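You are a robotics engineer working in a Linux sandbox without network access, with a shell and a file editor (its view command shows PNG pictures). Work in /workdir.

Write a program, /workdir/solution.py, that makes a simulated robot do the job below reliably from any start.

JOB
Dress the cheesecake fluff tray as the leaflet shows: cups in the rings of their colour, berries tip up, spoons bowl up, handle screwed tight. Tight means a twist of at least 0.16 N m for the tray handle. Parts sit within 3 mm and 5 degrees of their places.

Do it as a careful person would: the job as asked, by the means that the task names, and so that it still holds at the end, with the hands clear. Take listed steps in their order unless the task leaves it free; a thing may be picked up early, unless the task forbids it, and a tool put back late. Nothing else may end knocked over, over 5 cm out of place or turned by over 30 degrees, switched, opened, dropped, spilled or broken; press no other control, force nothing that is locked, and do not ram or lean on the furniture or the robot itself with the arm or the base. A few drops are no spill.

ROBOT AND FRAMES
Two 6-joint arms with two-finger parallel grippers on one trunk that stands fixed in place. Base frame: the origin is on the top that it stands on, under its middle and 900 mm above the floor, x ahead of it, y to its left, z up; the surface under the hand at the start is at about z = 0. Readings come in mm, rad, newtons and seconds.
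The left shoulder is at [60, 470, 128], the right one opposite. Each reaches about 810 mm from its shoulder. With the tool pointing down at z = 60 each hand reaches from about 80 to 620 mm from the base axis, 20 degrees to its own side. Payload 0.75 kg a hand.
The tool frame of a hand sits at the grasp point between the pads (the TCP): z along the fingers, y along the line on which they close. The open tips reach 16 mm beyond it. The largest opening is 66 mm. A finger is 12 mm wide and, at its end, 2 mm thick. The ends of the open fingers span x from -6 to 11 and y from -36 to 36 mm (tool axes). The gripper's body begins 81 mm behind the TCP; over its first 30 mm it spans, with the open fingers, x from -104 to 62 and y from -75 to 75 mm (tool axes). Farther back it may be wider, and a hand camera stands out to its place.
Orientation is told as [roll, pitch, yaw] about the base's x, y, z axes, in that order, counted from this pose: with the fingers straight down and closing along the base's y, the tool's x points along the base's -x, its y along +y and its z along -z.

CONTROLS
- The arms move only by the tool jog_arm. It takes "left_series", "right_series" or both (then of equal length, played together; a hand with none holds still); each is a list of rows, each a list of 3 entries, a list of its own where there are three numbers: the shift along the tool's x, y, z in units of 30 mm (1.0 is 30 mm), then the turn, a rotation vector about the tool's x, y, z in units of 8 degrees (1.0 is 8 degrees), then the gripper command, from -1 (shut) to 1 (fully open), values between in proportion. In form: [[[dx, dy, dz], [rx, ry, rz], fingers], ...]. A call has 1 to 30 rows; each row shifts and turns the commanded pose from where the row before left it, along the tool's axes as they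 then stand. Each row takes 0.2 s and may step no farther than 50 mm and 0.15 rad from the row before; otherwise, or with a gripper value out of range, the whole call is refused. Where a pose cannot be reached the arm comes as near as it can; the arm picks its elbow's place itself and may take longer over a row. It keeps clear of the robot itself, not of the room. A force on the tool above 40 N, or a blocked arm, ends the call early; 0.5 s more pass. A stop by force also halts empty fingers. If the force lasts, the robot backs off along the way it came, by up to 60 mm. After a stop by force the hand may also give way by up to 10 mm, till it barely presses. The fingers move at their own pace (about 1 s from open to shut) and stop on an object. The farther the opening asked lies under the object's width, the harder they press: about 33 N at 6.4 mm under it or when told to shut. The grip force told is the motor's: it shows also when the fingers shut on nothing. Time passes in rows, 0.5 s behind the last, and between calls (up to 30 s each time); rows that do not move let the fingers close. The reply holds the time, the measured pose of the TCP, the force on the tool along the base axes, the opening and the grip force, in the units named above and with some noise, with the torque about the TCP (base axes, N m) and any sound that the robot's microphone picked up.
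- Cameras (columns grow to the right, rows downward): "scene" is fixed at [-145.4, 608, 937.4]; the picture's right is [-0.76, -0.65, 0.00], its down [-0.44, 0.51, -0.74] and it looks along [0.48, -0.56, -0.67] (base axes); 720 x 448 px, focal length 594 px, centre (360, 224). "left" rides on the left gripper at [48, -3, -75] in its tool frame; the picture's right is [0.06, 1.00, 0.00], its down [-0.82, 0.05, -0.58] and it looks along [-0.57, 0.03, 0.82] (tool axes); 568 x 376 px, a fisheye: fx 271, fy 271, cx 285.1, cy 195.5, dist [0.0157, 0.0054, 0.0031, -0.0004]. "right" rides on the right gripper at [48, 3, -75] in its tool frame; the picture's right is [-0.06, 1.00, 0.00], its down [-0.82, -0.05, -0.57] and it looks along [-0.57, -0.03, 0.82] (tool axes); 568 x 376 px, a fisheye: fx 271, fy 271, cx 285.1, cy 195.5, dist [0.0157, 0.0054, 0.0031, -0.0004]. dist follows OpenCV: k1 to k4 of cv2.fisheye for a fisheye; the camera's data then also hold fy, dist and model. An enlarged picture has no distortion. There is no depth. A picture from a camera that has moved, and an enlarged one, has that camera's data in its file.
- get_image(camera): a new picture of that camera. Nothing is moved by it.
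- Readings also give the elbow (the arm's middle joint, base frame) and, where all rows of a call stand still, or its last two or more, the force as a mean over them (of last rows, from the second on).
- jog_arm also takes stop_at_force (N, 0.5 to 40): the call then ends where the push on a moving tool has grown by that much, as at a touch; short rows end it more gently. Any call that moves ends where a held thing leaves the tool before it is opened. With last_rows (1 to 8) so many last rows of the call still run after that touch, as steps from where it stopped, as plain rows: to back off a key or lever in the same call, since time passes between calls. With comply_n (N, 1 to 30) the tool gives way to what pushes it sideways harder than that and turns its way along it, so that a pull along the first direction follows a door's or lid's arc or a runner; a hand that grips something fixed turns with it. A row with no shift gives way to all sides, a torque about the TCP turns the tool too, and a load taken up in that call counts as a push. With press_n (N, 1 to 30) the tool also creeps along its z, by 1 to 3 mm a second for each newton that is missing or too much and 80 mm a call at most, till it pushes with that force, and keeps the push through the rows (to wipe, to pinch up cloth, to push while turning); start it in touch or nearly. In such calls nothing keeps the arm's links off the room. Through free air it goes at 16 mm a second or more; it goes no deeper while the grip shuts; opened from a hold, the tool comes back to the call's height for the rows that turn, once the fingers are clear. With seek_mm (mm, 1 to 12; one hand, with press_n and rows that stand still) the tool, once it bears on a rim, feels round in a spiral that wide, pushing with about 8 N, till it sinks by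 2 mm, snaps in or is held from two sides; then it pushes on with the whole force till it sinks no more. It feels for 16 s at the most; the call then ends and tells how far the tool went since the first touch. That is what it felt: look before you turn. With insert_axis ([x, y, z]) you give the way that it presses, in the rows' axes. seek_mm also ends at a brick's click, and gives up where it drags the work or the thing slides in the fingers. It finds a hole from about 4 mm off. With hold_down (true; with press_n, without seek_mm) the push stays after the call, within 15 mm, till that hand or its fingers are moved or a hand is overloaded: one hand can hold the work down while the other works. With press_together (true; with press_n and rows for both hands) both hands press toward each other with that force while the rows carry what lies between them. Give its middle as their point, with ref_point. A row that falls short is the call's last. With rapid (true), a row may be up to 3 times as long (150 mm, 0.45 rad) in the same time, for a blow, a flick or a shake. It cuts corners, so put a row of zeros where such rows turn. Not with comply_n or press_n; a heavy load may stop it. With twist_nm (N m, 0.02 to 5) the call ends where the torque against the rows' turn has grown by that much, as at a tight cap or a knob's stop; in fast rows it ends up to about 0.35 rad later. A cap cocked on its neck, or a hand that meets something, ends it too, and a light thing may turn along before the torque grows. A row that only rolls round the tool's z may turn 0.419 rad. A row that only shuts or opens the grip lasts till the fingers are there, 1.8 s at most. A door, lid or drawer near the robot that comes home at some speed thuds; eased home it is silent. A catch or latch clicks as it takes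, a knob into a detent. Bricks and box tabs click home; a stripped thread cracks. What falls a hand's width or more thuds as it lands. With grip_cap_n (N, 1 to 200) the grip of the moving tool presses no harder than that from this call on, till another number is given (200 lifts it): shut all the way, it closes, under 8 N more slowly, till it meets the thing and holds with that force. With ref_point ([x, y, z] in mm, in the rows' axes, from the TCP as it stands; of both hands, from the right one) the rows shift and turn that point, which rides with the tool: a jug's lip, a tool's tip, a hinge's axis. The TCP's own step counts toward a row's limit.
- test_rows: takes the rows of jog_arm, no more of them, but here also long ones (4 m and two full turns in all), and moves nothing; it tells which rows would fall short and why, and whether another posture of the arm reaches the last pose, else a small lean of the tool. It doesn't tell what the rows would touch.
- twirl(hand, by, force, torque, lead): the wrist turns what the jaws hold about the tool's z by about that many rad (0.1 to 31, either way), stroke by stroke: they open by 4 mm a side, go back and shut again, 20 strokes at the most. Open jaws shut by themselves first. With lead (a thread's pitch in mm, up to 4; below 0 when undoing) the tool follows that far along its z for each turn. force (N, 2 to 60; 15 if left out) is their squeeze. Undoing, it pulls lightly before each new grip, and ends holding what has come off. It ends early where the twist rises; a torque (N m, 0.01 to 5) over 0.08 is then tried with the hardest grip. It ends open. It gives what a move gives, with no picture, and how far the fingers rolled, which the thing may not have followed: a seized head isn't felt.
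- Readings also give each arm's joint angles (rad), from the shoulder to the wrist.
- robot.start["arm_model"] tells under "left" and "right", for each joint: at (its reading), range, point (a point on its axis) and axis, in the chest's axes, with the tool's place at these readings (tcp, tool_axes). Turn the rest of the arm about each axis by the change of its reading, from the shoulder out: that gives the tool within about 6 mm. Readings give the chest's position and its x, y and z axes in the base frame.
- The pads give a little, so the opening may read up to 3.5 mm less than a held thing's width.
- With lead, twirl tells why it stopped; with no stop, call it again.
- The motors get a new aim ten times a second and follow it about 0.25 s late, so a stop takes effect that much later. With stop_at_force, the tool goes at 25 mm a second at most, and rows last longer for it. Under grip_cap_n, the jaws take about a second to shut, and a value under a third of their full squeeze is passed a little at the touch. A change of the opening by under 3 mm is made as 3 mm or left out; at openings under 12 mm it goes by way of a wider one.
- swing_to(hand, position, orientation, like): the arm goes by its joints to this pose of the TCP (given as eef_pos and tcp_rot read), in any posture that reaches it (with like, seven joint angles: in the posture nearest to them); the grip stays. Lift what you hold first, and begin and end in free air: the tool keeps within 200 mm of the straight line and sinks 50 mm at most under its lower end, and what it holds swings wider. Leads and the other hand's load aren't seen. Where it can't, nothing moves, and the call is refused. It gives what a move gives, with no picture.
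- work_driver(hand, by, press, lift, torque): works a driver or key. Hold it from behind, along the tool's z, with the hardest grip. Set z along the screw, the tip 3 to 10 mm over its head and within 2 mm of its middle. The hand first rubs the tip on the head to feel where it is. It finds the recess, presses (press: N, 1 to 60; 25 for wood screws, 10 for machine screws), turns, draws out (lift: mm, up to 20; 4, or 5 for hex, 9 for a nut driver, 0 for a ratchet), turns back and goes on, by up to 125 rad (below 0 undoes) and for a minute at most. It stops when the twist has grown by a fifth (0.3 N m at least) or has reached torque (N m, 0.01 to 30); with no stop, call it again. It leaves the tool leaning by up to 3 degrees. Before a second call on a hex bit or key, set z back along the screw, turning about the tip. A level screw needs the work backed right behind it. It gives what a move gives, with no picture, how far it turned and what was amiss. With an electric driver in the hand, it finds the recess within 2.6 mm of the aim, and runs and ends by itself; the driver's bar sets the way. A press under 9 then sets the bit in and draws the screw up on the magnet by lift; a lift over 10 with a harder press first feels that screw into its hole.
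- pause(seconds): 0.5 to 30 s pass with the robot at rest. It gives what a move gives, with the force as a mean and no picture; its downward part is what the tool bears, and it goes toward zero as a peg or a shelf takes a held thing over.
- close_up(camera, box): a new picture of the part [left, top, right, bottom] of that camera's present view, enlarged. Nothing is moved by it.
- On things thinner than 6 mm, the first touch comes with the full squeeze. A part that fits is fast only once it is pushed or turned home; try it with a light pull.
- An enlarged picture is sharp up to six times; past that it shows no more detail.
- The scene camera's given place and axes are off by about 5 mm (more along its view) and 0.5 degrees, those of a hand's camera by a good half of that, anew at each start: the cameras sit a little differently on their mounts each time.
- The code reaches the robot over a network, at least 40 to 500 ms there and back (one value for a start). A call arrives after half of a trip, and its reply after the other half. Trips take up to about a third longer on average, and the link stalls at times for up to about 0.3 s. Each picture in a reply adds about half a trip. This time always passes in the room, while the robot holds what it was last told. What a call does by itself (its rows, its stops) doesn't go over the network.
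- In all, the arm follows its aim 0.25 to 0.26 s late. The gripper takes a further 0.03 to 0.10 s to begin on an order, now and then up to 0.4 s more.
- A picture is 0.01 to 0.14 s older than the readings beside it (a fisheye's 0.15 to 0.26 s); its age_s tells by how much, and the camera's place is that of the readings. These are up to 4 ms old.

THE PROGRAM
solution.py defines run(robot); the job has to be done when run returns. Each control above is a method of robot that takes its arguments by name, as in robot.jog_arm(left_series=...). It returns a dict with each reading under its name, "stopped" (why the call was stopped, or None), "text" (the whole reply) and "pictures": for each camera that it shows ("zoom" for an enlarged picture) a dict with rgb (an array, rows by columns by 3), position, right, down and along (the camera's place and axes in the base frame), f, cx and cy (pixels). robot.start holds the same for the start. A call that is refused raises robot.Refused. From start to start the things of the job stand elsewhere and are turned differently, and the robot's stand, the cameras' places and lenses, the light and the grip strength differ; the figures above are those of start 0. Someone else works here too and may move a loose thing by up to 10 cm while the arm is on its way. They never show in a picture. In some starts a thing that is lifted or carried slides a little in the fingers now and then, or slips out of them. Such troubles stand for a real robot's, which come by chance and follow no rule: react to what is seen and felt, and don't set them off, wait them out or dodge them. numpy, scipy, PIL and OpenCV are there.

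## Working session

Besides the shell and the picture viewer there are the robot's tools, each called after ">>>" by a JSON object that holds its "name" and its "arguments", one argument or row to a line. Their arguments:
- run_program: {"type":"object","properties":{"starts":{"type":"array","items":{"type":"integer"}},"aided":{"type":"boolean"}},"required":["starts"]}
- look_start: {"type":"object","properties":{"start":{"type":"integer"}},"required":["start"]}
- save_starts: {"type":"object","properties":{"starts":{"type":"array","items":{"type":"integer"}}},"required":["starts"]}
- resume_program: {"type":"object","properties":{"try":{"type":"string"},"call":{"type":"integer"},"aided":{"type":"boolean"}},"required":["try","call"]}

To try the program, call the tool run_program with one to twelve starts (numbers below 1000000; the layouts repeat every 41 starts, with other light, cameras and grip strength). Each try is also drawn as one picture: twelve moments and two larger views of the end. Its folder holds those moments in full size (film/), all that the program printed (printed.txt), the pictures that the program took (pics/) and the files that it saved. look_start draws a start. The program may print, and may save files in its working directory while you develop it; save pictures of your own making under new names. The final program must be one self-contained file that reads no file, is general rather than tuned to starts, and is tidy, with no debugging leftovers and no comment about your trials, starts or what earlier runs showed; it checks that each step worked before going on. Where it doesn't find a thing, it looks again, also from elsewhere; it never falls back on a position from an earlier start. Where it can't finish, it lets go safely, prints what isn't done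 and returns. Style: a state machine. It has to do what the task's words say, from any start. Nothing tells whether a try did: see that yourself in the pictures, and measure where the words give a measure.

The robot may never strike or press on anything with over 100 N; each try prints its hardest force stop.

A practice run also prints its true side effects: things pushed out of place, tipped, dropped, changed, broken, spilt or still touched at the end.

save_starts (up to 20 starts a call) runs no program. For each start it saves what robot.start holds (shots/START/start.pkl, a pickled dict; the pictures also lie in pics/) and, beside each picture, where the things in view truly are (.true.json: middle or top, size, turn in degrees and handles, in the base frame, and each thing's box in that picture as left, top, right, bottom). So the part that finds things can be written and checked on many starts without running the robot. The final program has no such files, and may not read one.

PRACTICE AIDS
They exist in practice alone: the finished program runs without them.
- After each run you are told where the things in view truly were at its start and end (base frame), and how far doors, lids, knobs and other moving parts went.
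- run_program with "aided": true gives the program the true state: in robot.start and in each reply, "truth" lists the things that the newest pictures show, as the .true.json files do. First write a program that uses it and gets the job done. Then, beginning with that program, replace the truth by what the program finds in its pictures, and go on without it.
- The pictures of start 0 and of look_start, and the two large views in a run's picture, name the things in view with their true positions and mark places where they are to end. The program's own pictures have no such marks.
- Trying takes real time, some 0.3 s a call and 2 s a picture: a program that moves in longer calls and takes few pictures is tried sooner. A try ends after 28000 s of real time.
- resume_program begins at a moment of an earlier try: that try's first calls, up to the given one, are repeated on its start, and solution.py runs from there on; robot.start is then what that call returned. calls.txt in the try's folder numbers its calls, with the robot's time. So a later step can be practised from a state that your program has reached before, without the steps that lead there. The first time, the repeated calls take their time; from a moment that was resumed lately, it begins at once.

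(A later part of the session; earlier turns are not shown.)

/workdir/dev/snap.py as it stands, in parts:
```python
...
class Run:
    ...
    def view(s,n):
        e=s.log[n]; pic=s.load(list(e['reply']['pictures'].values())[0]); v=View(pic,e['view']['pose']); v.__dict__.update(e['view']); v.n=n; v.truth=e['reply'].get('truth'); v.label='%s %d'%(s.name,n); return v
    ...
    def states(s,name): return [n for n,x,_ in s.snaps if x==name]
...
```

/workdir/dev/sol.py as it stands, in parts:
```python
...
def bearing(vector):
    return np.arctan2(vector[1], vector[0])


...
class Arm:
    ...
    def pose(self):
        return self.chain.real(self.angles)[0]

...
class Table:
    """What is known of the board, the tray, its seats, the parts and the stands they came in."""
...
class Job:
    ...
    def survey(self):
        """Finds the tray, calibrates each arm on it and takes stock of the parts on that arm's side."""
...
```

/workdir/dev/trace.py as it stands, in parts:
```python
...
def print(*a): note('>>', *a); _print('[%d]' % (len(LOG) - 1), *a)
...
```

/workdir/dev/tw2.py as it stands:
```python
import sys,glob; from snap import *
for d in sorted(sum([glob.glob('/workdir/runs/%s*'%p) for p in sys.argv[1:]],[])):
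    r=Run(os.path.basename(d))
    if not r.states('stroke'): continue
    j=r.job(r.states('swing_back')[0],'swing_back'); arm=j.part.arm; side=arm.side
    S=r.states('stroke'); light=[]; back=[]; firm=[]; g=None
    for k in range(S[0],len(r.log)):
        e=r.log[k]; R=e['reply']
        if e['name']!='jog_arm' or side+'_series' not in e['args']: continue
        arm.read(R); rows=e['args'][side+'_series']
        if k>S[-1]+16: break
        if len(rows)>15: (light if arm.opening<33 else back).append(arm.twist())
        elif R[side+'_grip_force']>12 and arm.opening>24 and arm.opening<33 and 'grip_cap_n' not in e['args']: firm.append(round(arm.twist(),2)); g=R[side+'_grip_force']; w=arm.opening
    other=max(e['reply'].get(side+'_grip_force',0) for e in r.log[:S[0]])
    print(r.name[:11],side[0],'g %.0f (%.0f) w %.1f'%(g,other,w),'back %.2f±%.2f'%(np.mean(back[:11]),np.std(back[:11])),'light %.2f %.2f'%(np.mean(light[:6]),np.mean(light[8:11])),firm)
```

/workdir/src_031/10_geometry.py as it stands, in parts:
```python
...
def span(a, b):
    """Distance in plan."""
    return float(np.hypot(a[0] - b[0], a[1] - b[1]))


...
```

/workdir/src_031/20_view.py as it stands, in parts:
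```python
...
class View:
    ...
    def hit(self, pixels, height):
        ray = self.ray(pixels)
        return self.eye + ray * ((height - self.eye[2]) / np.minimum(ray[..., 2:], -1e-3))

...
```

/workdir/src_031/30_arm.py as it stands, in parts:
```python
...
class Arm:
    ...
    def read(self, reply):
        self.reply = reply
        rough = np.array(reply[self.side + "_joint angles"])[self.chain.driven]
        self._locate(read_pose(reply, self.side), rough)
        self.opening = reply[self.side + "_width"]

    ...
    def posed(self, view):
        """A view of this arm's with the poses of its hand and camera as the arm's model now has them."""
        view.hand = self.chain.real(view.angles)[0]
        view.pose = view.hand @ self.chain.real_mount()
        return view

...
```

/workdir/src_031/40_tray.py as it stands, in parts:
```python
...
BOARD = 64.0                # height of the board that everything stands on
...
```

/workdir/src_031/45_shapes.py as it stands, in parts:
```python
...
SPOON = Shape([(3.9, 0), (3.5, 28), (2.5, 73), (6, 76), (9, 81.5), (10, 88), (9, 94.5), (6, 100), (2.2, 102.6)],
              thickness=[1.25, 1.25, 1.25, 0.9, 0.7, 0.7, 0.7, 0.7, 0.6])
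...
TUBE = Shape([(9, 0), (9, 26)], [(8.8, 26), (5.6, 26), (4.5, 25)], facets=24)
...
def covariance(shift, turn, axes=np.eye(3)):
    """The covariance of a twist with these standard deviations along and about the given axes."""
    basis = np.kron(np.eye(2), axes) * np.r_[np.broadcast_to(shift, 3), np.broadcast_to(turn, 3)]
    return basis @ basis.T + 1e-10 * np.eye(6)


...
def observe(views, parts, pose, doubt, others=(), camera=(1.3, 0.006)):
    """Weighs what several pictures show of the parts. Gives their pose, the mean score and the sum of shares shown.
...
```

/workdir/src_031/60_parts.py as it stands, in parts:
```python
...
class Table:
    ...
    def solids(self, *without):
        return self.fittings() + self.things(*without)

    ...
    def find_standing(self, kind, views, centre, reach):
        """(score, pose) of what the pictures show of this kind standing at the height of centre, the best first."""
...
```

```bash
cd /workdir; cat > dev/sv.py <<'E'
import sys; from snap import *
# sv.py RUN : replay the survey, print the spoon candidates
r=Run(sys.argv[1]); job=r.job(0,'survey')
fs=Table.find_standing
def f(table,kind,views,centre,reach):
    out=fs(table,kind,views,centre,reach)
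    print(kind.name,len(views),centre.round(),' '.join('%.2f(%d,%d,%d)'%(s,*p[:2,3],np.degrees(bearing(p[:3,0]))) for s,p in out[:10])); return out
Table.find_standing=f
job.survey()
print([(p.name[:2],p.pose[:2,3].round()) for p in job.table.parts if p.stand])
E
time bash dev/p.sh dev/sv.py 031_start130; cat dev/p.sh dev/sol.py dev/build.sh
```

```text
#!/bin/bash
cd /workdir; OMP_NUM_THREADS=1 OPENBLAS_NUM_THREADS=1 PYTHONPATH=/workdir/dev:$PYTHONPATH exec python3 "$@"
from contextlib import suppress
from copy import copy
from itertools import combinations, islice, product

import cv2
import numpy as np
from scipy.linalg import block_diag
from scipy.ndimage import gaussian_filter, gaussian_filter1d, maximum_filter, minimum_filter
from scipy.optimize import linear_sum_assignment
from scipy.spatial.distance import cdist
from scipy.spatial.transform import Rotation

UP = np.array([0.0, 0.0, 1.0])
HAND_DOWN = np.diag([-1.0, 1.0, -1.0])


class Trouble(Exception):
    """A step did not work and cannot be put right where it stands."""


class TrayMoved(Trouble):
    """The tray is not seen where it is believed to be."""


# ---------------------------------------------------------------- geometry

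def rot(vector):
    return cv2.Rodrigues(np.asarray(vector, float))[0]


def rotvec(matrix):
    return Rotation.from_matrix(matrix).as_rotvec()


def frame(position, rotation=None):
    pose = np.eye(4)
    pose[:3, 3] = position
    if rotation is not None:
        pose[:3, :3] = rotation
    return pose


def invert(pose):
    return frame(-pose[:3, :3].T @ pose[:3, 3], pose[:3, :3].T)


def apply(pose, points):
    return np.asarray(points, float) @ pose[:3, :3].T + pose[:3, 3]


def nudge(pose, twist):
    """The pose shifted by twist[:3] and turned about its own origin by twist[3:]."""
    return frame(pose[:3, 3] + twist[:3], rot(twist[3:]) @ pose[:3, :3])


def shifted(pose, by):
    return frame(pose[:3, 3] + by, pose[:3, :3])


def difference(pose, origin):
    """The twist that nudges origin into pose."""
    return np.r_[pose[:3, 3] - origin[:3, 3], rotvec(pose[:3, :3] @ origin[:3, :3].T)]


def unit(vectors):
    return vectors / (np.linalg.norm(vectors, axis=-1, keepdims=True) + 1e-12)


def heading(angle):
    return np.stack([np.cos(angle), np.sin(angle), np.zeros_like(angle)], -1)


def bearing(vector):
    return np.arctan2(vector[1], vector[0])


def wrap(angle):
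    return (angle + np.pi) % (2 * np.pi) - np.pi


def span(a, b):
    """Distance in plan."""
    return float(np.hypot(a[0] - b[0], a[1] - b[1]))


def around(count):
    return heading(np.arange(count) * 2 * np.pi / count)


def lean(pose):
    """The angle between a pose's z axis and the vertical."""
    return float(np.arccos(np.clip(pose[2, 2], -1, 1)))


def upright(pose):
    """The pose with its lean taken out."""
    return frame(pose[:3, 3], rot(unit(np.cross(pose[:3, 2], UP)) * lean(pose)) @ pose[:3, :3])


def spun(pose, angle):
    """The pose turned about its own z axis."""
    return pose @ frame([0, 0, 0], rot(UP * angle))


def hand_rotation(azimuth, tilt):
    """Fingers leaning by tilt from straight down toward azimuth, closing level."""
    return rot(UP * azimuth) @ rot([0.0, -tilt, 0.0]) @ HAND_DOWN


def facing(tool):
    """The level way in which a hand leans."""
    return unit(np.cross(tool[:3, 1], UP))


def orthonormal(columns):
    u, _, vt = np.linalg.svd(np.array(columns, float).T)
    return u @ vt


def lever(offset):
    """Maps a twist about a point to the same twist about a point offset from it."""
    matrix = np.eye(6)
    matrix[:3, 3:] = np.cross(np.eye(3), offset).T
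    return matrix


# ---------------------------------------------------------------- pictures

def camera_frame(picture):
    return frame(picture["position"], orthonormal([picture["right"], picture["down"], picture["along"]]))


class View:
    """A picture together with the pose of the camera that took it."""

    def __init__(self, picture, pose):
        self.rgb = np.asarray(picture["rgb"], np.float32)
        self.pose = pose
        self.focal = picture["f"]
        self.centre = np.array([picture["cx"], picture["cy"]]) - 0.5
        self.fisheye = np.array(picture["dist"]) if picture.get("model") == "fisheye" else None
        self.size = np.array(self.rgb.shape[1::-1])
        self.fields = {}

    @property
    def eye(self):
        return self.pose[:3, 3]

    def moved(self, by):
        """The same picture, with its camera and hand moved."""
        view = copy(self)
        view.pose, view.hand = by @ self.pose, by @ self.hand
        return view

    def _stretch(self, angle):
        return 1 + np.polyval(np.r_[self.fisheye[::-1], 0.0], angle ** 2)

    def project(self, points):
        local = (np.asarray(points, float) - self.eye) @ self.pose[:3, :3]
        if self.fisheye is None:
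            return local[..., :2] / np.maximum(local[..., 2:], 1e-3) * self.focal + self.centre
        radius = np.hypot(local[..., 0], local[..., 1]) + 1e-9
        angle = np.minimum(np.arctan2(radius, local[..., 2]), 1.8)
        return local[..., :2] * (angle * self._stretch(angle) / radius * self.focal)[..., None] + self.centre

    def ray(self, pixels):
        flat = (np.asarray(pixels, float) - self.centre) / self.focal
        radius = np.linalg.norm(flat, axis=-1, keepdims=True) + 1e-9
        angle = np.arctan(radius)
        if self.fisheye is not None:
            for _ in range(6):
                angle = radius / self._stretch(angle)
        return np.concatenate([flat * np.sin(angle) / radius, np.cos(angle)], -1) @ self.pose[:3, :3].T

    def hit(self, pixels, height):
        ray = self.ray(pixels)
        return self.eye + ray * ((height - self.eye[2]) / np.minimum(ray[..., 2:], -1e-3))

    def contains(self, pixels, margin=4):
        inside = np.all((pixels >= margin) & (pixels <= self.size - 1 - margin), -1)
        if self.fisheye is not None:
            inside &= np.linalg.norm(pixels - self.centre, axis=-1) < 1.06 * self.focal
        return inside

    def colours(self, pixels, image=None):
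        image = self.rgb if image is None else image
        grid = np.asarray(pixels, np.float32).reshape(-1, pixels.shape[-2], 2)
        values = cv2.remap(image, grid, None, cv2.INTER_LINEAR, borderMode=cv2.BORDER_REPLICATE)
        return values.reshape(pixels.shape[:-1] + image.shape[2:])

    def scale(self, point):
        """Pixels per millimetre at a point."""
        return self.focal / np.linalg.norm(point - self.eye)


class Profiles:
    """The colours of a picture along short lines across a model's curves."""

    STEP = 0.5
    PAD = 8

    def __init__(self, view, points, tangents, outward, reach):
        self.points = points
        self.origin = view.project(points)
        along = unit(view.project(points + 0.1 * tangents) - self.origin)
        self.normal = np.stack([along[:, 1], -along[:, 0]], 1)
        side = np.sum((view.project(points + 0.1 * outward) - self.origin) * self.normal, 1)
        self.normal *= np.where(side < 0, -1.0, 1.0)[:, None]
        steps = int(np.ceil(reach / self.STEP)) + self.PAD
        self.offsets = np.arange(-steps, steps + 1) * self.STEP
        line = self.origin[:, None] + self.offsets[:, None] * self.normal[:, None]
        self.rgb = sum(view.colours(line + k * along[:, None]) for k in (-1, 0, 1)) / 3
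        self.in_view = view.contains(self.origin, 6)
        self.taper = np.exp(-0.3 * (self.offsets / reach) ** 2)
        self.taper[:self.PAD] = self.taper[-self.PAD:] = 0

    def slope(self, values):
        """How much the values rise outward across an edge."""
        return gaussian_filter1d(values, 2, axis=1, order=1) * 5

    def best(self, strength):
        """The strongest edge of each line: its pixel, its strength, the colours inside and outside."""
        rows = np.arange(len(strength))
        index = np.clip((strength * self.taper).argmax(1), self.PAD, len(self.offsets) - 1 - self.PAD)
        near = self.rgb[rows[:, None], index[:, None] + np.arange(-5, 6)]
        inside, outside = near[:, 0], near[:, -1]
        step = outside - inside
        share = np.einsum("nkc,nc->nk", near - inside[:, None], step) / (np.sum(step ** 2, 1)[:, None] + 1e-6)
        shift = np.clip(5.5 - np.clip(share, -0.3, 1.3).sum(1), -2.5, 2.5) * self.STEP
        pixels = self.origin + (self.offsets[index] + shift)[:, None] * self.normal
        return pixels, strength[rows, index], inside, outside


def align(view, pose, points, pixels, normals, spread, prior):
    """Moves a rigid model, about the origin of pose, till its points fall on the edges found for them.

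    prior holds the expected size of each part of the twist. Gives the new pose, the
    misfit of each point in pixels and the information matrix of the twist.
    """
    local = apply(invert(pose), points)
    start, stiffness = pose, np.diag(1 / np.asarray(prior, float) ** 2)
    for _ in range(8):
        world = apply(pose, local)
        seen = view.project(world)
        misfit = np.sum((pixels - seen) * normals, 1)
        gradient = np.stack([np.sum((view.project(world + 0.01 * axis) - seen) * normals, 1) / 0.01
                             for axis in np.eye(3)], 1)
        jacobian = np.hstack([gradient, np.cross(world - pose[:3, 3], gradient)])
        weighted = jacobian.T / (spread ** 2 + misfit ** 2)
        information = weighted @ jacobian
        pull = weighted @ misfit - stiffness @ difference(pose, start)
        pose = nudge(pose, np.linalg.solve(information + stiffness, pull))
    return pose, misfit, information


def grain(rgb):
    """The noise in a picture's well-lit parts, in grey levels."""
    grey = np.mean(rgb, -1, dtype=np.float32)
    smooth = cv2.GaussianBlur(grey, (0, 0), 1.2)
    lit = (smooth > 90) & (smooth < 220)
    return 1.48 * np.median(np.abs(grey - smooth)[lit]) if lit.any() else 0.0


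def warmth(rgb):
    return np.log((rgb[..., 0] + 12) / (rgb[..., 2] + 12))


# ---------------------------------------------------------------- the arms

PINCH = np.array([3.7, 0.0, 13.0])     # where the fingertips bear on a thing, tool frame
FULL_OPENING = 65.9
WRIST_TO_TCP = 200.0
LEAST_WRIST_BEND = 0.33                # a straighter wrist cannot follow its rows
LEAST_WRIST_SPAN = 30.0                # nor can one that is nearer to the shoulder's upright axis


class Chain:
    """An arm as its motors see it, and the errors by which the real arm differs from that."""

    # joint zeros, base shift and turn, camera shift and turn, bending under the hand's weight
    EXPECTED = np.r_[0.02, 0.01, 0.015, 0.05, 0.04, 0.04, 15, 15, 8, 0.008, 0.008, 0.1,
                     2.5, 2.5, 2.5, 0.005, 0.005, 0.005, 1e-6, 0.002, 0.003, 0.006, 0.006, 1e-6]

    def __init__(self, start, side):
        model = start["arm_model"][side]
        self.driven = [i for i, axis in enumerate(model["axis"]) if np.any(axis)]
        chest = np.array(start[side + "_eef_pos"]) - model["tcp"]
        self.rest = np.array(model["at"])[self.driven]
        self.limits = np.array(model["range"])[self.driven]
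        self.points = np.array(model["point"])[self.driven] + chest
        self.axes = unit(np.array(model["axis"])[self.driven])
        self.tool = frame(model["tcp"] + chest, orthonormal(model["tool_axes"]))
        self.mount = invert(read_pose(start, side)) @ camera_frame(start["pictures"][side])
        self.length = np.linalg.norm(np.diff(self.points[[1, 2, 4]], axis=0), axis=1).sum()
        self.errors = np.zeros(len(self.EXPECTED))

    def nominal(self, angles):
        """Tool pose, Jacobian and joint places for these joint angles."""
        pose, axes, points = np.eye(4), np.empty((6, 3)), np.empty((6, 3))
        for i in range(6):
            axes[i], points[i] = pose[:3, :3] @ self.axes[i], apply(pose, self.points[i])
            turn = rot(self.axes[i] * (angles[i] - self.rest[i]))
            pose = pose @ frame(self.points[i] - turn @ self.points[i], turn)
        pose = pose @ self.tool
        return pose, np.vstack([np.cross(axes, pose[:3, 3] - points).T, axes.T]), points

    def weight_torques(self, angles):
        pose, jacobian, _ = self.nominal(angles)
        return -0.01 * (lever(-125 * pose[:3, 2]) @ jacobian)[2]

    def real(self, angles):
        """As nominal, for the arm with its errors."""
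        bent = angles + self.errors[:6] + self.errors[18:] * self.weight_torques(angles)
        pose, jacobian, points = self.nominal(bent)
        base = nudge(frame(self.points[1]), self.errors[6:12]) @ frame(-self.points[1])
        return base @ pose, np.kron(np.eye(2), base[:3, :3]) @ jacobian, apply(base, points)

    @property
    def shoulder(self):
        return self.points[1] + self.errors[6:9]

    def strain(self, pose):
        """How far the arm has to stretch for a tool pose; 1 is as far as it can."""
        return np.linalg.norm(apply(pose, [0, 0, -WRIST_TO_TCP]) - self.shoulder) / (self.length - 6)

    def real_mount(self):
        return nudge(self.mount, self.errors[12:18])

    def solve(self, target, angles, model):
        """The joint angles near these at which the model has the target pose, or None."""
        for _ in range(40):
            pose, jacobian, _ = model(angles)
            step = np.linalg.solve(jacobian, difference(target, pose))
            largest = np.abs(step).max()
            angles = angles + step * min(1.0, 0.25 / (largest + 1e-12))
            if largest < 2e-4:
                return angles
        return None

    def calibrate(self, sightings, fingers):
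        """Fits the errors to camera poses seen at known joint angles and to the camera's pose on the tool.

        Gives how far each sighting lies from the fit, in its own standard deviations.
        """
        trust = np.ones(len(sightings))
        for _ in range(6):
            normal = np.diag(1 / self.EXPECTED ** 2)
            pull = -normal @ self.errors
            misfits = []
            for (angles, seen, information), share in zip(sightings, trust):
                tool, jacobian, _ = self.real(angles)
                camera = tool @ self.real_mount()
                joints = lever(camera[:3, 3] - tool[:3, 3]) @ jacobian
                effect = np.hstack([joints, lever(camera[:3, 3] - self.shoulder), np.kron(np.eye(2), tool[:3, :3]),
                                    joints * self.weight_torques(angles)])
                misfit = difference(seen, camera)
                misfits.append(np.sqrt(misfit @ information @ misfit / 6))
                normal = normal + share * effect.T @ information @ effect
                pull = pull + share * effect.T @ information @ misfit
            if fingers is not None:
                normal[12:18, 12:18] += fingers[1]
                pull[12:18] += fingers[1] @ difference(fingers[0], self.real_mount())
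< truncated lines 365-2390 >
... parts do not sit right."""
        table, moves, views = self.table, [], {Cup: [], Spoon: [], Handle: []}
        self.inspections += 1
        centre = table.tray[:3, 3]
        spoons = [seat.part for seat in table.seats if seat.part and seat.kind is Spoon]
        for arm in sorted(self.arms, key=lambda arm: span(arm.pose[:3, 3], centre)):
            point = centre + UP * 60 + 30 * unit((arm.chain.shoulder - centre) * [1, 1, 0])
            stations = [(40, 5, 180), (-20, 5, 180)]
            if spoons:
                askew = wrap(2 * (bearing(spoons[0].pose[:3, 1]) - bearing(point - arm.chain.shoulder))) / 2
                stations.append((arm.sign * np.degrees(askew), 45, 230))
            for station in stations:
                view = arm.look() if self.face(arm, point, *station) else None
                seen = table.sight_tray(view, centre, cups=False) if view else None
                if seen is not None:
                    moves.append(difference(seen @ table.tray, table.tray))
                    views[Cup if station[1] < 45 else Handle].append(view.moved(invert(seen)))
                    views[Spoon] += [arm.look_at(SPOON.corners(spoon.pose), 25).moved(invert(seen))
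                                     for spoon in spoons if station[1] == 45]
        if len(views[Cup]) < 2:
            raise TrayMoved("the tray is not where it was")
        views[Berry], views[Handle] = views[Cup], views[Handle] + views[Cup]
        for seat in table.seats:
            if seat.part:
                score, shown = self.judge(seat, views[seat.kind], closely=True)
                if shown > 0.6 and score < 0.75 * seat.kind.sure:
                    self.lose(seat.part)
        self.tight = self.tight and table.screwed_down()
        creep = np.median(moves, 0) * [1, 1, 0, 0, 0, 1]
        if np.linalg.norm(creep[:3]) + TRAY_RADIUS * abs(creep[5]) > 2.5:
            table.move_tray(nudge(table.tray, creep))
        self.unseen.clear()
        return self.view_berries

    def view_berries(self):
        """Looks down on each berry on the tray, to see that its tip is up and that it stands in its cup's middle."""
        seats = [seat for seat in self.table.seats if seat.kind is Berry and seat.part and seat.rests_on.part]
        for seat in sorted(seats, key=lambda seat: seat.part.middle[1]):
            berry, cup = seat.part, seat.rests_on.part
            offset = standing = None
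            for arm in self.by_distance(berry.middle):
                inward = unit((arm.chain.shoulder - berry.middle) * [1, 1, 0])
                if offset is None and any(self.face(arm, berry.middle + back * inward, 115, 0, 170)
                                          for back in range(0, 100, 16)):
                    view = arm.look_at(apply(cup.pose, CUP.radius * around(12) + UP * CUP_RIM), 8)
                    offset, standing = off_middle(view, berry.pose, cup.pose, self.table.solids(berry, cup))
            if standing is False and not seat.examined:
                self.lose(berry)
            elif offset is not None:
                seat.mark(offset, Berry.close_tolerance + 0.1 * berry.attempts + 0.4 * seat.examined)
                seat.examined = seat.done
        return self.choose

    # ---- the handle

    def screw(self):
        """Brings the open hand that best reaches it round the handle's knob."""
        part, knob = self.part, apply(self.part.pose, UP * self.part.knob)
        self.unseen.add(Handle)
        for arm, tilt in product(self.by_distance(knob), np.radians(part.tilts)):
            if arm.reach(*Cone(arm, knob + 15 * unit(knob - arm.chain.shoulder), tilt)(1, 0.75, 0.5, 0.25, 0)):
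                break
        else:
            raise Trouble("no hand can turn the handle")
        part.arm, self.cone = arm, Cone(arm, knob, tilt)
        self.call_in(arm)
        arm.set_opening(part.opening)
        self.go(arm, part.way_in(*self.cone(0.5))[0])
        self.cone.ends, self.engaged = [self.sight_knob(knob)] * 2, True
        arm.move(*part.way_in(*self.cone(0.5))[1:], *self.cone(*np.linspace(0.6, 1, 5)), stride=12)
        return self.swing_back

    def sight_knob(self, knob):
        """Where the working hand's camera sees the knob that is believed to be at this point."""
        part = self.part
        for spread in (2.0, 6.0):
            fit = Fit(part.arm.look(), [(HANDLE, frame(knob - UP * part.knob))], frame(knob),
                      covariance([spread, spread, 2.0], 0.01), self.table.things(part))
            if fit.score > part.sure:
                return fit.pose[:3, 3]
        raise Trouble("the handle's knob is not between the fingers")

    def swing_back(self):
        """Swings the open hand back round the knob, and sees where that lies at either end of the swing."""
        arm, cone = self.part.arm, self.cone
        moved = self.sight_knob(cone.ends[1]) - cone.ends[1]
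        cone.ends = [end + moved for end in cone.ends]
        arm.move(*cone(*np.linspace(0.9, 0, 10)))
        cone.ends[0] = self.sight_knob(cone.ends[0])
        arm.settle(*cone(0), within=(0.7, 0.7, 2.0), tries=3)
        return self.stroke

    def stroke(self):
        """Turns the handle: with a light grip while it runs down its thread, then firmly till it is tight."""
        part, arm, cone = self.part, self.part.arm, self.cone
        self.strokes += 1
        arm.set_opening(0, 8 if self.strokes <= self.LIGHT_STROKES else 200)
        if not 24 < arm.opening < part.widths[1]:
            raise Trouble("the fingers did not close on the handle's knob")
        shares = np.linspace(0, 1, 23)[1:]
        if self.strokes <= self.LIGHT_STROKES:
            arm.move(*cone(*shares), free=False)
        else:
            twists, aim = [], self.TWISTS[min(self.strokes - self.LIGHT_STROKES, len(self.TWISTS)) - 1]
            for pair in shares.reshape(-1, 2):
                arm.move(*cone(*pair), free=False)
                twists.append(arm.twist())
                self.tight = sum(twists[-3:]) / 3 > aim and len(twists) >= 3
                if self.tight:
                    break
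        if self.tight or self.strokes >= self.STROKES:
            self.open_and_withdraw()
            return self.choose
        arm.set_opening(part.opening)
        return self.swing_back

    # ---- when something goes wrong

    def lose(self, part):
        print("The %s is not where it should be." % part.name)
        if part.seat:
            part.seat.vacate()
        part.lost = True

    def search(self):
        """Looks for a part that is not where it was: round that place first, then on and before the whole board."""
        part, table = self.part, self.table
        centres = [table.tray[:3, 3] + [ahead, aside, 0] for ahead in (0, -170) for aside in (0, -260, 260)]
        centres = [part.middle] + sorted(centres, key=lambda centre: span(centre, part.middle))
        centre, reach = centres[part.searches % len(centres)], 190 if part.searches else 150
        centre, part.searches = np.r_[centre[:2], DECK], part.searches + 1
        arms = self.by_distance(centre)[:1 + (span(centre, table.tray[:3, 3]) < 200)]
        views = [view for arm in arms
                 for view in self.watch(arm, centre, [(45, 18, 260), (0, 5, 260), (-45, 18, 260)])]
        self.roll_call(views)
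        for score, pose in table.find_anywhere(part, views, centre, reach)[:3] if views else []:
            if score > 0.7 * part.sure and self.examine(pose):
                self.barred.clear()
                break
        return self.choose

    def examine(self, pose):
        """Takes a closer look for the lost part, or another of its kind, about this pose. Tells if it is there."""
        part, table = self.part, self.table
        middle, views = apply(pose, UP * part.shape.height / 2), []
        for arm in self.by_distance(middle)[:1 + table.on_tray(middle)]:
            views += [arm.look_at(part.shape.corners(pose), 25)
                      for station in ((50, 30, 190), (0, 5, 190), (-45, 30, 190)) if self.face(arm, middle, *station)]
        if isinstance(part, Berry):
            pose = lie_of_berry(views, apply(pose, UP * part.waist), table.solids())
        found = table.rate(type(part), views, [pose], tipped=True)
        if not found or found[0][0] < part.sure:
            return False
        pose = table.at_rest(part.shape, pose if isinstance(part, Berry) else found[0][1])
        if isinstance(part, Cup):
            hue = tint(views, apply(pose, FLUFF * [0.5, 0.5, 0.8]))
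            part = min((cup for cup in table.parts if cup.lost and isinstance(cup, Cup)),
                       key=lambda cup: np.linalg.norm(hue - FLAVOURS[cup.flavour]))
        part.pose, part.lost, part.searches = pose, False, 0
        for seat in table.seats:
            if table.is_open(seat, part) and not part.tipped and np.linalg.norm(pose[:3, 3] - table.spot(seat)) < 8:
                seat.take(part)
                seat.done, seat.examined, part.pose = True, True, table.seated(seat, pose)
                self.unseen.add(seat.kind)
        return True

    def make_room(self):
        """Finds the fewest cups and berries to put aside so that a hand can get at a stray part; else the nearest.

        A fallen part that nothing hems in is looked at anew.
        """
        part, table = self.part, self.table
        riders = {seat.rests_on.part: [seat.part] for seat in table.seats if seat.rests_on and seat.part}
        near = [other for other in table.parts if other.stands_alone and not (other is part or other.lost)
                and span(other.middle, part.middle) < 120]
        loads = [riders.get(other, []) + [other] for other in sorted(near, key=lambda p: span(p.middle, part.middle))]
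        groups = [sum(some, []) for count in range(4) for some in combinations(loads[:6], count)]
        for group, part.opening, arm in product(groups, part.openings, self.arms):
            if next(self.takes(arm, table.room(part, *group)), None) is not None:
                break
        else:
            group = sum(loads[:2], []) * table.on_tray(part.middle)
        self.errands = list(dict.fromkeys(group)) + [part] if group else []
        part.lost = part.tipped and not group
        part.attempts += bool(group or part.lost)
        return self.choose

    def locate_tray(self):
        """Finds the tray anew with a free hand."""
        table = self.table
        arms = self.arms if self.held is None else [self.other(self.part.arm)]
        centre = table.tray[:3, 3]
        views = self.watch(arms[0], centre, [(20, 15, 280)])
        if not any(table.sight_tray(view, centre, cups=False) is not None for view in views):
            table.move_tray(turned_like(self.find_tray(arms), table.tray))
        self.tray_confirmed = True
        self.barred.clear()
        if self.held is None:
            return self.choose
        self.call_in(self.part.arm)
        self.goal = frame(table.spot(self.seat), self.goal[:3, :3])
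        return self.carry

    def set_aside(self):
        """Finds a free place on the board for the part in the hand; a slim one that stood goes back where it was."""
        part, grasp, goal = self.part, invert(self.held), self.part.pose
        if part.stands_alone or part.tipped:
            goals = self.standing_goals if part.stands_alone else self.lying_goals
            goal = self.best_goal(part.arm, grasp, None, goals(part.arm, grasp))
        if goal is None:
            return self.let_go
        self.seat, self.goal = None, goal
        return self.carry

    def let_go(self):
        """Lowers the part straight down till it rests on something, and leaves it to be looked at anew."""
        part, arm = self.part, self.part.arm
        self.goal = arm.pose @ self.held
        drop = part.shape.corners(self.goal)[:, 2].min() - self.table.ground(self.goal[:3, 3])
        with suppress(Trouble):
            for height in np.r_[np.arange(-5, -drop, -5), -drop - 1.5]:
                if not self.holds() or self.sink_to(height) > 3.2:
                    break
        part.pose, part.lost = arm.pose @ self.held, True
        self.open_and_withdraw()
        return self.choose

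    def recover(self):
        """Backs away from whatever went wrong, and tries again."""
        if self.part is None:
            return self.survey if self.surveys < self.SURVEYS else self.choose if self.table else self.finish
        part, arm = self.part, self.part.arm
        if self.holds():
            part.attempts += 1
            if part.attempts > self.ATTEMPTS + 3:
                return self.let_go
            arm.move(shifted(arm.pose, UP * 15), stride=10, free=False)
            if self.seat and part.attempts > self.ATTEMPTS:
                return self.set_aside
            return self.locate_tray if self.tray_doubted else self.carry
        at_tray = ((self.engaged or isinstance(part, Handle))
                   and span(arm.pose[:3, 3], self.table.tray[:3, 3]) < TRAY_RADIUS + part.shape.height)
        if self.held is not None:
            now = arm.pose @ self.held
            back = (part.pose[:3, 3] - now[:3, 3]) * [1, 1, 0]
            part.pose, part.lost = shifted(now, unit(back) * min(60, np.linalg.norm(back))), True
        if self.engaged:
            self.open_and_withdraw()
        if self.tray_doubted:
            return self.locate_tray
        return self.inspect if at_tray and self.inspections < self.INSPECTIONS else self.choose

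    def finish(self):
        """Lets go of anything still held and takes the hands clear."""
        with suppress(Trouble):
            if self.held is not None:
                self.let_go()
            elif self.engaged:
                self.open_and_withdraw()
        for arm in self.arms:
            with suppress(Trouble):
                self.park(arm)

    def report(self):
        seats = self.table.seats if self.table else []
        undone = [str(seat) for seat in seats if not seat.done] + ["tightening the handle"] * (not self.tight)
        print("Not done: %s." % ", ".join(undone if seats else ["anything"]) if undone else "The tray is dressed.")


def run(robot):
    Job(robot).run()
#!/bin/bash
# build.sh [extra files]  -> solution.py ; also dev/sol.py (library without extras)
cd /workdir; cat src/[0-9]*.py > dev/sol.py; cat src/[0-9]*.py "$@" > solution.py; python3 -m py_compile solution.py && rm -rf __pycache__Traceback (most recent call last):
  File "/workdir/dev/sv.py", line 9, in <module>
    job.survey()
    ~~~~~~~~~~^^
  File "/workdir/dev/sol.py", line 1915, in survey
    sightings[arm], views[arm] = self.sight_from_all_round(arm, tray)
                                 ~~~~~~~~~~~~~~~~~~~~~~~~~^^^^^^^^^^^
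  File "/workdir/dev/sol.py", line 1948, in sight_from_all_round
    views.append(arm.look())
                 ~~~~~~~~^^
  File "/workdir/dev/sol.py", line 469, in look
    return self._view(lambda: self.robot.get_image(camera=self.side)["pictures"][self.side])
           ~~~~~~~~~~^^^^^^^^^^^^^^^^^^^^^^^^^^^^^^^^^^^^^^^^^^^^^^^^^^^^^^^^^^^^^^^^^^^^^^^
  File "/workdir/dev/sol.py", line 454, in _view
    pictures = [take()]
                ~~~~^^
  File "/workdir/dev/sol.py", line 469, in <lambda>
    return self._view(lambda: self.robot.get_image(camera=self.side)["pictures"][self.side])
                              ~~~~~~~~~~~~~~~~~~~~~~~~~~~~~~~~~~~~~~~~~~~~~~~~~~^^^^^^^^^^^
KeyError: 'right'

real	0m2.452s
user	0m2.381s
sys	0m0.065s
```

```bash
cd /workdir; cat > dev/sv.py <<'E'
import sys; from snap import *
# sv.py RUN... : redo the spoon search of the survey with its pictures
def survey_views(r):
    end=r.states('glance')[0]
    return end,[r.view(n) for n in range(end+1) if 'view' in r.log[n]]
def show(out): return ' '.join('%.2f(%d,%d,%d)'%(s,*p[:2,3],np.degrees(bearing(p[:3,0]))) for s,p in out[:9])
if __name__=='__main__':
  for name in sys.argv[1:]:
    r=Run(name); end,V=survey_views(r); job=r.job(end,'glance',0); t=job.table
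    t.parts=[p for p in t.parts if not p.stand]; t.stands=[]
    for arm in job.arms[::-1]:
        mine=[v for v in V if v.side==arm.side]; wide=[v for v in mine if v.fisheye is not None][-3:]; close=[v for v in mine if v.fisheye is None]
        wide=[arm.posed(v) for v in wide]
        centre=np.array([t.board[0,3],t.tray[1,3]+arm.sign*280,BOARD])
        print(name,arm.side,[v.n for v in wide],show(t.find_standing(Spoon,wide,centre,(165,180))))
        for k in range(0,len(close),2):
            g=close[k:k+2]; c=g[0].hit(g[0].size/2,BOARD+50); c[2]=BOARD
            print('   close',[v.n for v in g],c.round(),show(t.find_standing(Spoon,g,c,180)))
E
time bash dev/p.sh dev/sv.py 031_start130 031_start134 031_start136 2>&1 | tail -30
```

```text
031_start130 left [45, 47, 50] 0.29(362,369,39) 0.28(412,147,0) 0.26(467,229,0) 0.24(467,204,59) 0.21(362,254,-1) 0.20(394,159,59) 0.19(467,294,0) 0.18(462,277,0) 0.00(452,147,59)
   close [61, 63] [458. 301.  64.] 0.39(463,363,58) 0.28(467,241,119) 0.27(334,207,117) 0.26(467,346,119) 0.25(477,380,-1) 0.22(355,176,59) 0.20(320,178,59) 0.20(452,393,0) 0.18(345,193,0)
   close [65, 67] [411. 146.  64.] 0.22(405,151,0) 0.21(395,166,59) 0.20(485,173,119) 0.17(483,138,59) 0.17(433,146,0) 0.15(450,118,0) 0.11(463,91,0) 0.10(470,63,119) 0.10(470,156,59)
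031_start130 right [52, 55, 58] 0.45(442,-173,-11) 0.44(444,-207,9) 0.39(442,-139,-5) 0.34(443,-241,-3) 0.33(444,-309,7) 0.33(444,-274,-1) 0.29(489,-117,59) 0.28(219,-317,0) 0.28(449,-190,118)
   close [70, 72] [ 480. -231.   64.] 0.50(444,-275,-4) 0.48(443,-207,-9) 0.48(443,-138,0) 0.47(443,-241,-2) 0.47(443,-173,-8) 0.39(444,-309,6) 0.24(459,-183,59) 0.21(482,-321,59)
   close [74] [ 219. -322.   64.] 0.29(283,-239,0) 0.23(281,-296,59) 0.13(256,-249,0) 0.13(246,-286,59) 0.06(308,-234,119) 0.04(306,-294,119) 0.04(268,-216,0) 0.01(223,-264,59) 0.00(246,-234,0)
031_start134 left [42, 44, 46] 0.22(345,231,120) 0.19(472,144,0) 0.19(469,192,59) 0.19(467,259,59) 0.18(202,257,59) 0.17(202,229,59) 0.17(202,352,119)
031_start134 right [48, 50, 52] 0.45(437,-212,-2) 0.44(437,-178,-6) 0.43(437,-246,0) 0.43(437,-314,-1) 0.40(437,-143,-4) 0.36(437,-280,1) 0.32(196,-325,61) 0.28(229,-325,119) 0.20(464,-152,59)
   close [54, 56] [ 461. -238.   64.] 0.59(438,-280,0) 0.59(437,-212,-4) 0.57(438,-314,1) 0.56(437,-246,-3) 0.51(437,-177,-7) 0.44(438,-144,-23) 0.25(455,-150,0) 0.24(455,-187,59) 0.24(455,-222,119)
   close [58] [ 197. -330.   64.] 0.32(273,-302,-6) 0.29(274,-245,0) 0.25(220,-304,137) 0.14(272,-262,0) 0.10(232,-265,0) 0.07(257,-242,0) 0.06(297,-247,0) 0.04(237,-302,119) 0.00(227,-242,0)
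031_start136 left [53, 55, 57] 0.21(334,229,124) 0.19(461,198,119) 0.09(461,138,119)
031_start136 right [60, 64, 68] 0.40(431,-214,7) 0.39(431,-179,0) 0.38(431,-248,3) 0.36(430,-145,-1) 0.33(430,-316,1) 0.32(430,-281,0) 0.26(459,-69,59) 0.24(436,-231,0) 0.22(206,-321,0)
   close [71, 74] [ 477. -210.   64.] 0.50(431,-213,4) 0.49(431,-145,-3) 0.49(431,-247,-6) 0.47(431,-179,-8) 0.47(431,-282,-8) 0.41(430,-316,3)
   close [76] [ 206. -325.   64.] 0.31(268,-242,2) 0.25(268,-302,59) 0.14(243,-242,59) 0.07(296,-237,0) 0.07(233,-290,59) 0.04(241,-262,119) 0.02(256,-220,0) 0.02(221,-270,119) 0.00(223,-215,0)
real	1m7.602s
user	1m5.836s
sys	0m3.473s
```

```bash
cd /workdir; cat > dev/sv2.py <<'E'
import sys,glob; from snap import *
from sv import survey_views
# per run: close and wide scores of true and false spoon candidates
for d in sys.argv[1:]:
    name=os.path.basename(d)
    try: r=Run(name); end,V=survey_views(r); job=r.job(end,'glance',0); t=job.table
    except Exception as e: print(name,'x',e); continue
    t.parts=[p for p in t.parts if not p.stand]; t.stands=[]; T=[];F=[]
    for arm in job.arms[::-1]:
        mine=[v for v in V if v.side==arm.side]; wide=[v for v in mine if v.fisheye is not None][-3:]; close=[v for v in mine if v.fisheye is None]
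        wide=[arm.posed(v) for v in wide]
        k=0
        while k<len(close):
            c=close[k].hit(close[k].size/2,BOARD+50); g=[close[k]]; k+=1
            if k<len(close) and span(close[k].hit(close[k].size/2,BOARD+50),c)<45: g.append(close[k]); k+=1
            c[2]=BOARD
            for s,p in t.find_standing(Spoon,g,c,180):
                if s<0.27: continue
                _,w,sh=observe(wide,[(SPOON,p),(TUBE,p)],p,covariance([1.5,1.5,.5],.005),t.solids())
                true=abs(p[0,3]-t.tray[0,3]-110)<9 and -365<p[1,3]-t.tray[1,3]<-175
                (T if true else F).append((s,w))
    f=lambda L:' '.join('%d/%d'%(100*a,100*b) for a,b in L)
    print(name[4:],'T',f(sorted(T)[:3]),len(T),' F',f(sorted(F,reverse=True)[:4]),flush=True)
E
ls -d runs/029_* runs/030_* runs/031_* > /tmp/all.txt; wc -l /tmp/all.txt; (bash dev/p.sh dev/sv2.py $(sed -n '1~2p' /tmp/all.txt) > /tmp/a.txt 2>&1 &  bash dev/p.sh dev/sv2.py $(sed -n '2~2p' /tmp/all.txt) > /tmp/b.txt 2>&1; wait); cat /tmp/a.txt /tmp/b.txt | cut -c1-150
```

```text
32 /tmp/all.txt
start42 T 46/38 51/39 53/42 6  F 32/28
start47 T 47/37 50/42 51/34 6  F 31/4 31/5 27/19
start51 T 45/38 47/35 49/42 6  F 30/19
start56 T 28/18 37/34 37/29 17  F 41/25 30/6 29/5 28/18
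start60 T 46/40 51/48 54/35 6  F 
start70 T 45/44 51/45 55/48 6  F 42/8 27/11
start102 T 46/36 46/41 55/42 6  F 29/8 28/9
start24 T 49/44 51/44 52/33 6  F 35/13 28/16 28/10 27/46
030_start70 x list index out of range
start97 T 45/32 46/43 46/39 6  F 
start123 T 46/38 46/35 47/38 6  F 32/9 29/13 29/5
start126 T 44/39 48/36 50/40 6  F 30/14
start130 T 38/33 44/44 47/33 10  F 36/12 28/5 28/11 27/19
start134 T 43/36 50/43 55/42 6  F 31/3 28/7
start140 T 47/37 49/45 49/40 6  F 31/14 29/7
start152 T 41/37 44/45 47/33 6  F 27/25
start45 T 42/39 45/36 46/37 6  F 34/8 28/14 27/15
start50 T 42/39 47/45 52/38 6  F 
start55 T 48/42 48/44 55/46 6  F 30/6
start58 T 47/41 51/38 52/39 6  F 34/6 28/8 28/5
start69 T 43/36 44/43 45/42 11  F 32/10
start71 T 47/38 49/41 52/36 6  F 28/8
start104 T 47/36 52/39 54/36 6  F 29/12 27/10 27/16
start42 T 44/40 49/43 52/44 6  F 
start95 T 41/36 45/43 48/38 6  F 31/11 29/8 27/5
start99 T 48/42 49/45 54/44 6  F 34/10 32/17 29/12 29/11
start125 T 42/38 45/41 45/39 6  F 34/8 30/3 27/11
start129 T 43/41 50/39 54/37 6  F 30/21 29/6 27/35
start133 T 43/31 44/37 51/46 6  F 27/15
start136 T 40/32 46/32 47/40 6  F 30/12
start147 T 45/44 46/45 49/50 11  F 33/20 29/6 28/12 27/16
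start70 T 42/42 51/46 52/48 6  F 27/3
```

```bash
cd /workdir; bash dev/p.sh dev/endstat.py 031 2>&1 | cut -c1-200 | tail -16;  bash dev/p.sh dev/tw2.py 031 2>&1 | cut -c1-220 | tail -30
```

```text
 sp(-0,-2|4,-90) sp(-0,+2|3,-92) sp(-0,+2|3,-93) sp(+0,+2|4,-92) sp(+0,-2|3,-92) sp(-1,+2|2,-90)
031_start136 tray [324.0, 40.0, 87.0] -90.0 last 1055 1053
  cup(+1,-0) be(+0,+1|0) 1.0/1.4;  cup(+0,+1) be(+1,+1|0) 1.4/1.0;  cup(-0,+1) be(-1,-1|0) 1.6/2.2;
 sp(+1,+2|3,-90) sp(+1,+3|4,-92) sp(+1,-1|3,-91) sp(+0,+1|0,-91) sp(-1,+2|3,-90) sp(+1,+2|4,-90)
031_start140 tray [326.0, -9.0, 87.0] -90.0 last 1091 1089
  cup(+0,-0) be(+0,-1|0) 1.0/1.0;  cup(-1,-0) be(+0,+1|0) 1.0/1.4;  cup(-1,+0) be(-1,+0|0) 1.0/0.0;
 sp(+1,+1|4,-91) sp(+1,+2|4,-90) sp(+0,-1|1,-90) sp(-1,+2|4,-90) sp(-1,-1|0,-90) sp(+0,+1|3,-90)
031_start147 tray [324.0, -11.0, 87.0] -90.0 last 1186 1184
  cup(+0,+1) be(-1,+1|0) 1.2/1.0;  cup(+0,-0) be(+1,-0|0) 1.3/1.0;  cup(-0,-1) be(-1,-2|0) 2.4/1.4;
 sp(+1,+2|4,-91) sp(+1,+3|4,-90) sp(+0,+3|3,-90) sp(+0,+3|4,-92) sp(+0,+2|4,-91) sp(-1,+0|2,-91)
031_start152 tray [327.0, -8.0, 87.0] -90.0 last 1074 1072
  cup(+1,-1) be(+0,-0|0) 0.3/1.4;  cup(-1,-1) be(+0,-1|0) 1.0/1.0;  cup(+0,+0) be(+0,-1|0) 1.0/1.0;
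 sp(+1,+1|2,-91) sp(+0,+2|4,-90) sp(+0,+2|2,-90) sp(+0,+2|3,-90) sp(+0,+2|4,-89) sp(+0,+1|3,-90)
031_start70 tray [323.0, -11.0, 87.0] -90.0 last 940 938
  cup(+1,+2) be(+1,+2|0) 2.4/0.0;  cup(+0,+1) be(+0,+2|0) 2.0/1.0;  cup(+1,+0) be(+2,+1|0) 2.2/1.4;
 sp(+1,-3|4,-90) sp(+1,+1|0,-92) sp(+0,+3|3,-91) sp(+0,+3|3,-91) sp(+0,+1|3,-92) sp(+1,+1|2,-92)
031_start12 r g 33 (34) w 27.9 back -0.03±0.02 light 0.01 0.06 [0.12, 0.36, 0.29]
031_start12 l g 30 (31) w 27.7 back 0.00±0.02 light 0.02 0.07 [0.15, 0.27, 0.31]
031_start12 r g 24 (26) w 27.5 back -0.02±0.02 light 0.02 0.08 [0.21, 0.32, 0.23]
031_start12 r g 33 (34) w 27.9 back -0.02±0.02 light 0.02 0.09 [0.17, 0.39, 0.4]
031_start13 l g 28 (29) w 27.8 back 0.01±0.02 light 0.06 0.08 [0.15, 0.31, 0.21, 0.33]
031_start13 r g 28 (29) w 27.9 back -0.01±0.01 light 0.03 0.09 [0.19, 0.24, 0.22, 0.43]
031_start13 l g 33 (34) w 24.5 back -0.00±0.01 light -0.01 0.03 [0.13, 0.33, 0.38]
031_start13 l g 23 (23) w 28.0 back -0.02±0.03 light 0.01 0.05 [0.24, 0.21, 0.31]
031_start14 r g 33 (34) w 28.0 back -0.01±0.02 light 0.03 0.05 [0.18, 0.41, 0.39]
031_start14 r g 33 (34) w 28.1 back -0.01±0.02 light 0.01 0.05 [0.21, 0.33, 0.27]
031_start15 r g 33 (34) w 28.1 back -0.00±0.02 light 0.04 0.09 [0.2, 0.37, 0.18]
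031_start70 r g 20 (21) w 27.9 back -0.00±0.02 light 0.00 0.05 [0.21, 0.28, 0.14, 0.24, 0.08, 0.17, 0.17, 0.19, 0.27, 0.17, 0.25, 0.13, 0.24, 0.16, 0.2, 0.22, 0.15, 0.23, 0.1, 0.27, 0.2, 0.18]
```

```bash
cd /workdir; for p in 028 029 030 031; do bash dev/p.sh dev/endstat.py $p 2>&1; done > /tmp/e.txt; python3 - <<'E'
import re,numpy as np,collections
D=collections.defaultdict(list)
for m in re.finditer(r'sp\(([+-]\d+),([+-]\d+)\|(\d+),(-?\d+)\)',open('/tmp/e.txt').read()):
    x,y,t,w=map(int,m.groups()); D[t].append((x,y))
for t in sorted(D):
    a=np.array(D[t]); print(t,len(a),'x %.2f±%.2f |y| %.2f±%.2f'%(a[:,0].mean(),a[:,0].std(),abs(a[:,1]).mean(),abs(a[:,1]).std()))
E
grep -n -E "^[0-9]+ (screw|stroke|   stroke|   ends|>>|inspect|search|approach|locate)|^[0-9]+    (stroke|ends)" runs/031_start134/notes.txt | awk -F: '{print $2}' | sed -n '/screw/,$p' | cut -c1-150 | head -70; grep -n "SLEEVE\b\|^SPOON\|^TUBE" src/45_shapes.py src/40_tray.py | head
```

```text
0 33 x 0.24±1.02 |y| 0.30±0.46
1 6 x 0.17±1.07 |y| 1.00±0.00
2 41 x 0.05±0.70 |y| 1.24±0.53
3 82 x -0.01±0.40 |y| 1.95±0.52
4 71 x 0.13±0.58 |y| 2.30±0.49
966 screw   @2133
978    ends [328.6  40.3 211.9] [-4.  -1.4  0.5] left miss [ 0.1 -0.6  0.1]
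978 stroke   
981    stroke 1 False miss [ 0.8  0.1 -0.3] []
987    ends [329.   40.3 211.5] [-4.5 -1.4  0.7] left miss [-0.5 -0.5  0.8]
987 stroke   
990    stroke 2 False miss [ 0.6 -1.1  0.4] []
994    ends [329.   40.3 211. ] [-4.4 -1.1  0.8] left miss [ 0.4 -0.  -0.6]
994 stroke   
997    stroke 3 False miss [ 0.8 -0.1 -0.8] []
1001    ends [327.9  41.9 210.6] [-4.1 -1.   0.9] left miss [0.3 0.2 1. ]
1001 stroke   
1004    stroke 4 False miss [ 0.4  0.6 -0.1] []
1008    ends [328.2  41.8 210.3] [-4.4 -1.   1. ] left miss [-0.1 -0.2  0.7]
1008 stroke   
1011    stroke 5 False miss [ 0.1 -0.7 -1. ] []
1015    ends [327.3  42.8 209.7] [-4.5 -0.9  1.2] left miss [-0.3  0.1  1. ]
1015 stroke   
1018    stroke 6 False miss [ 0.7 -0.2  0.3] []
1022    ends [327.4  42.8 209.3] [-4.7 -1.   1.2] left miss [-0.5 -0.1  0.9]
1022 stroke   
1025    stroke 7 False miss [ 0.8 -0.3  0.1] []
1030    ends [327.2  43.  209.4] [-4.4 -1.2  0.6] left miss [-0.5 -0.1  1. ]
1030 stroke   
1033    stroke 8 False miss [ 0.5 -0.1  0.8] []
1038    ends [327.5  42.6 208.3] [-4.8 -0.6  1.3] left miss [0.  0.3 0. ]
1038 stroke   
1041    stroke 9 False miss [ 1.3 -0.7 -3.2] []
1047    ends [326.8  44.  208. ] [-4.8 -1.2  1.4] left miss [ 0.5 -0.2  0.3]
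1047 stroke   
1050    stroke 10 False miss [ 0.  -0.3 -2.4] []
1056    ends [325.8  44.4 207.8] [-4.5 -0.7  1.2] left miss [ 0.4 -0.1 -0.2]
1056 stroke   
1059    stroke 11 False miss [ 0.2 -0.8 -2.1] []
1065    ends [325.8  44.7 207.9] [-4.5 -1.2  1. ] left miss [-0.5 -0.6  0. ]
1065 stroke   
1071    stroke 12 True miss [-7.8  9.8 49.1] [0.13, 0.33, 0.38]
1071 inspect   
1097 >> The spoon sits 6.7 mm off.
1097 >> The spoon sits 5.3 mm off.
1110 approach spoon [426.7  42.8  82.5] @2554
1146 approach spoon [372.6 -46.   82.5] @2612
1179 inspect   
1221 >> The tray is dressed.
1221 >> wall 2759 cpu 247 {'start'
src/45_shapes.py:74:SPOON = Shape([(3.9, 0), (3.5, 28), (2.5, 73), (6, 76), (9, 81.5), (10, 88), (9, 94.5), (6, 100), (2.2, 102.6)],
src/45_shapes.py:78:TUBE = Shape([(9, 0), (9, 26)], [(8.8, 26), (5.6, 26), (4.5, 25)], facets=24)
src/45_shapes.py:79:SLEEVE = Shape([(7.9, 0), (7.9, 28)], [(7.9, 28), (6.5, 28), (4.6, 26.5)], facets=24)
```

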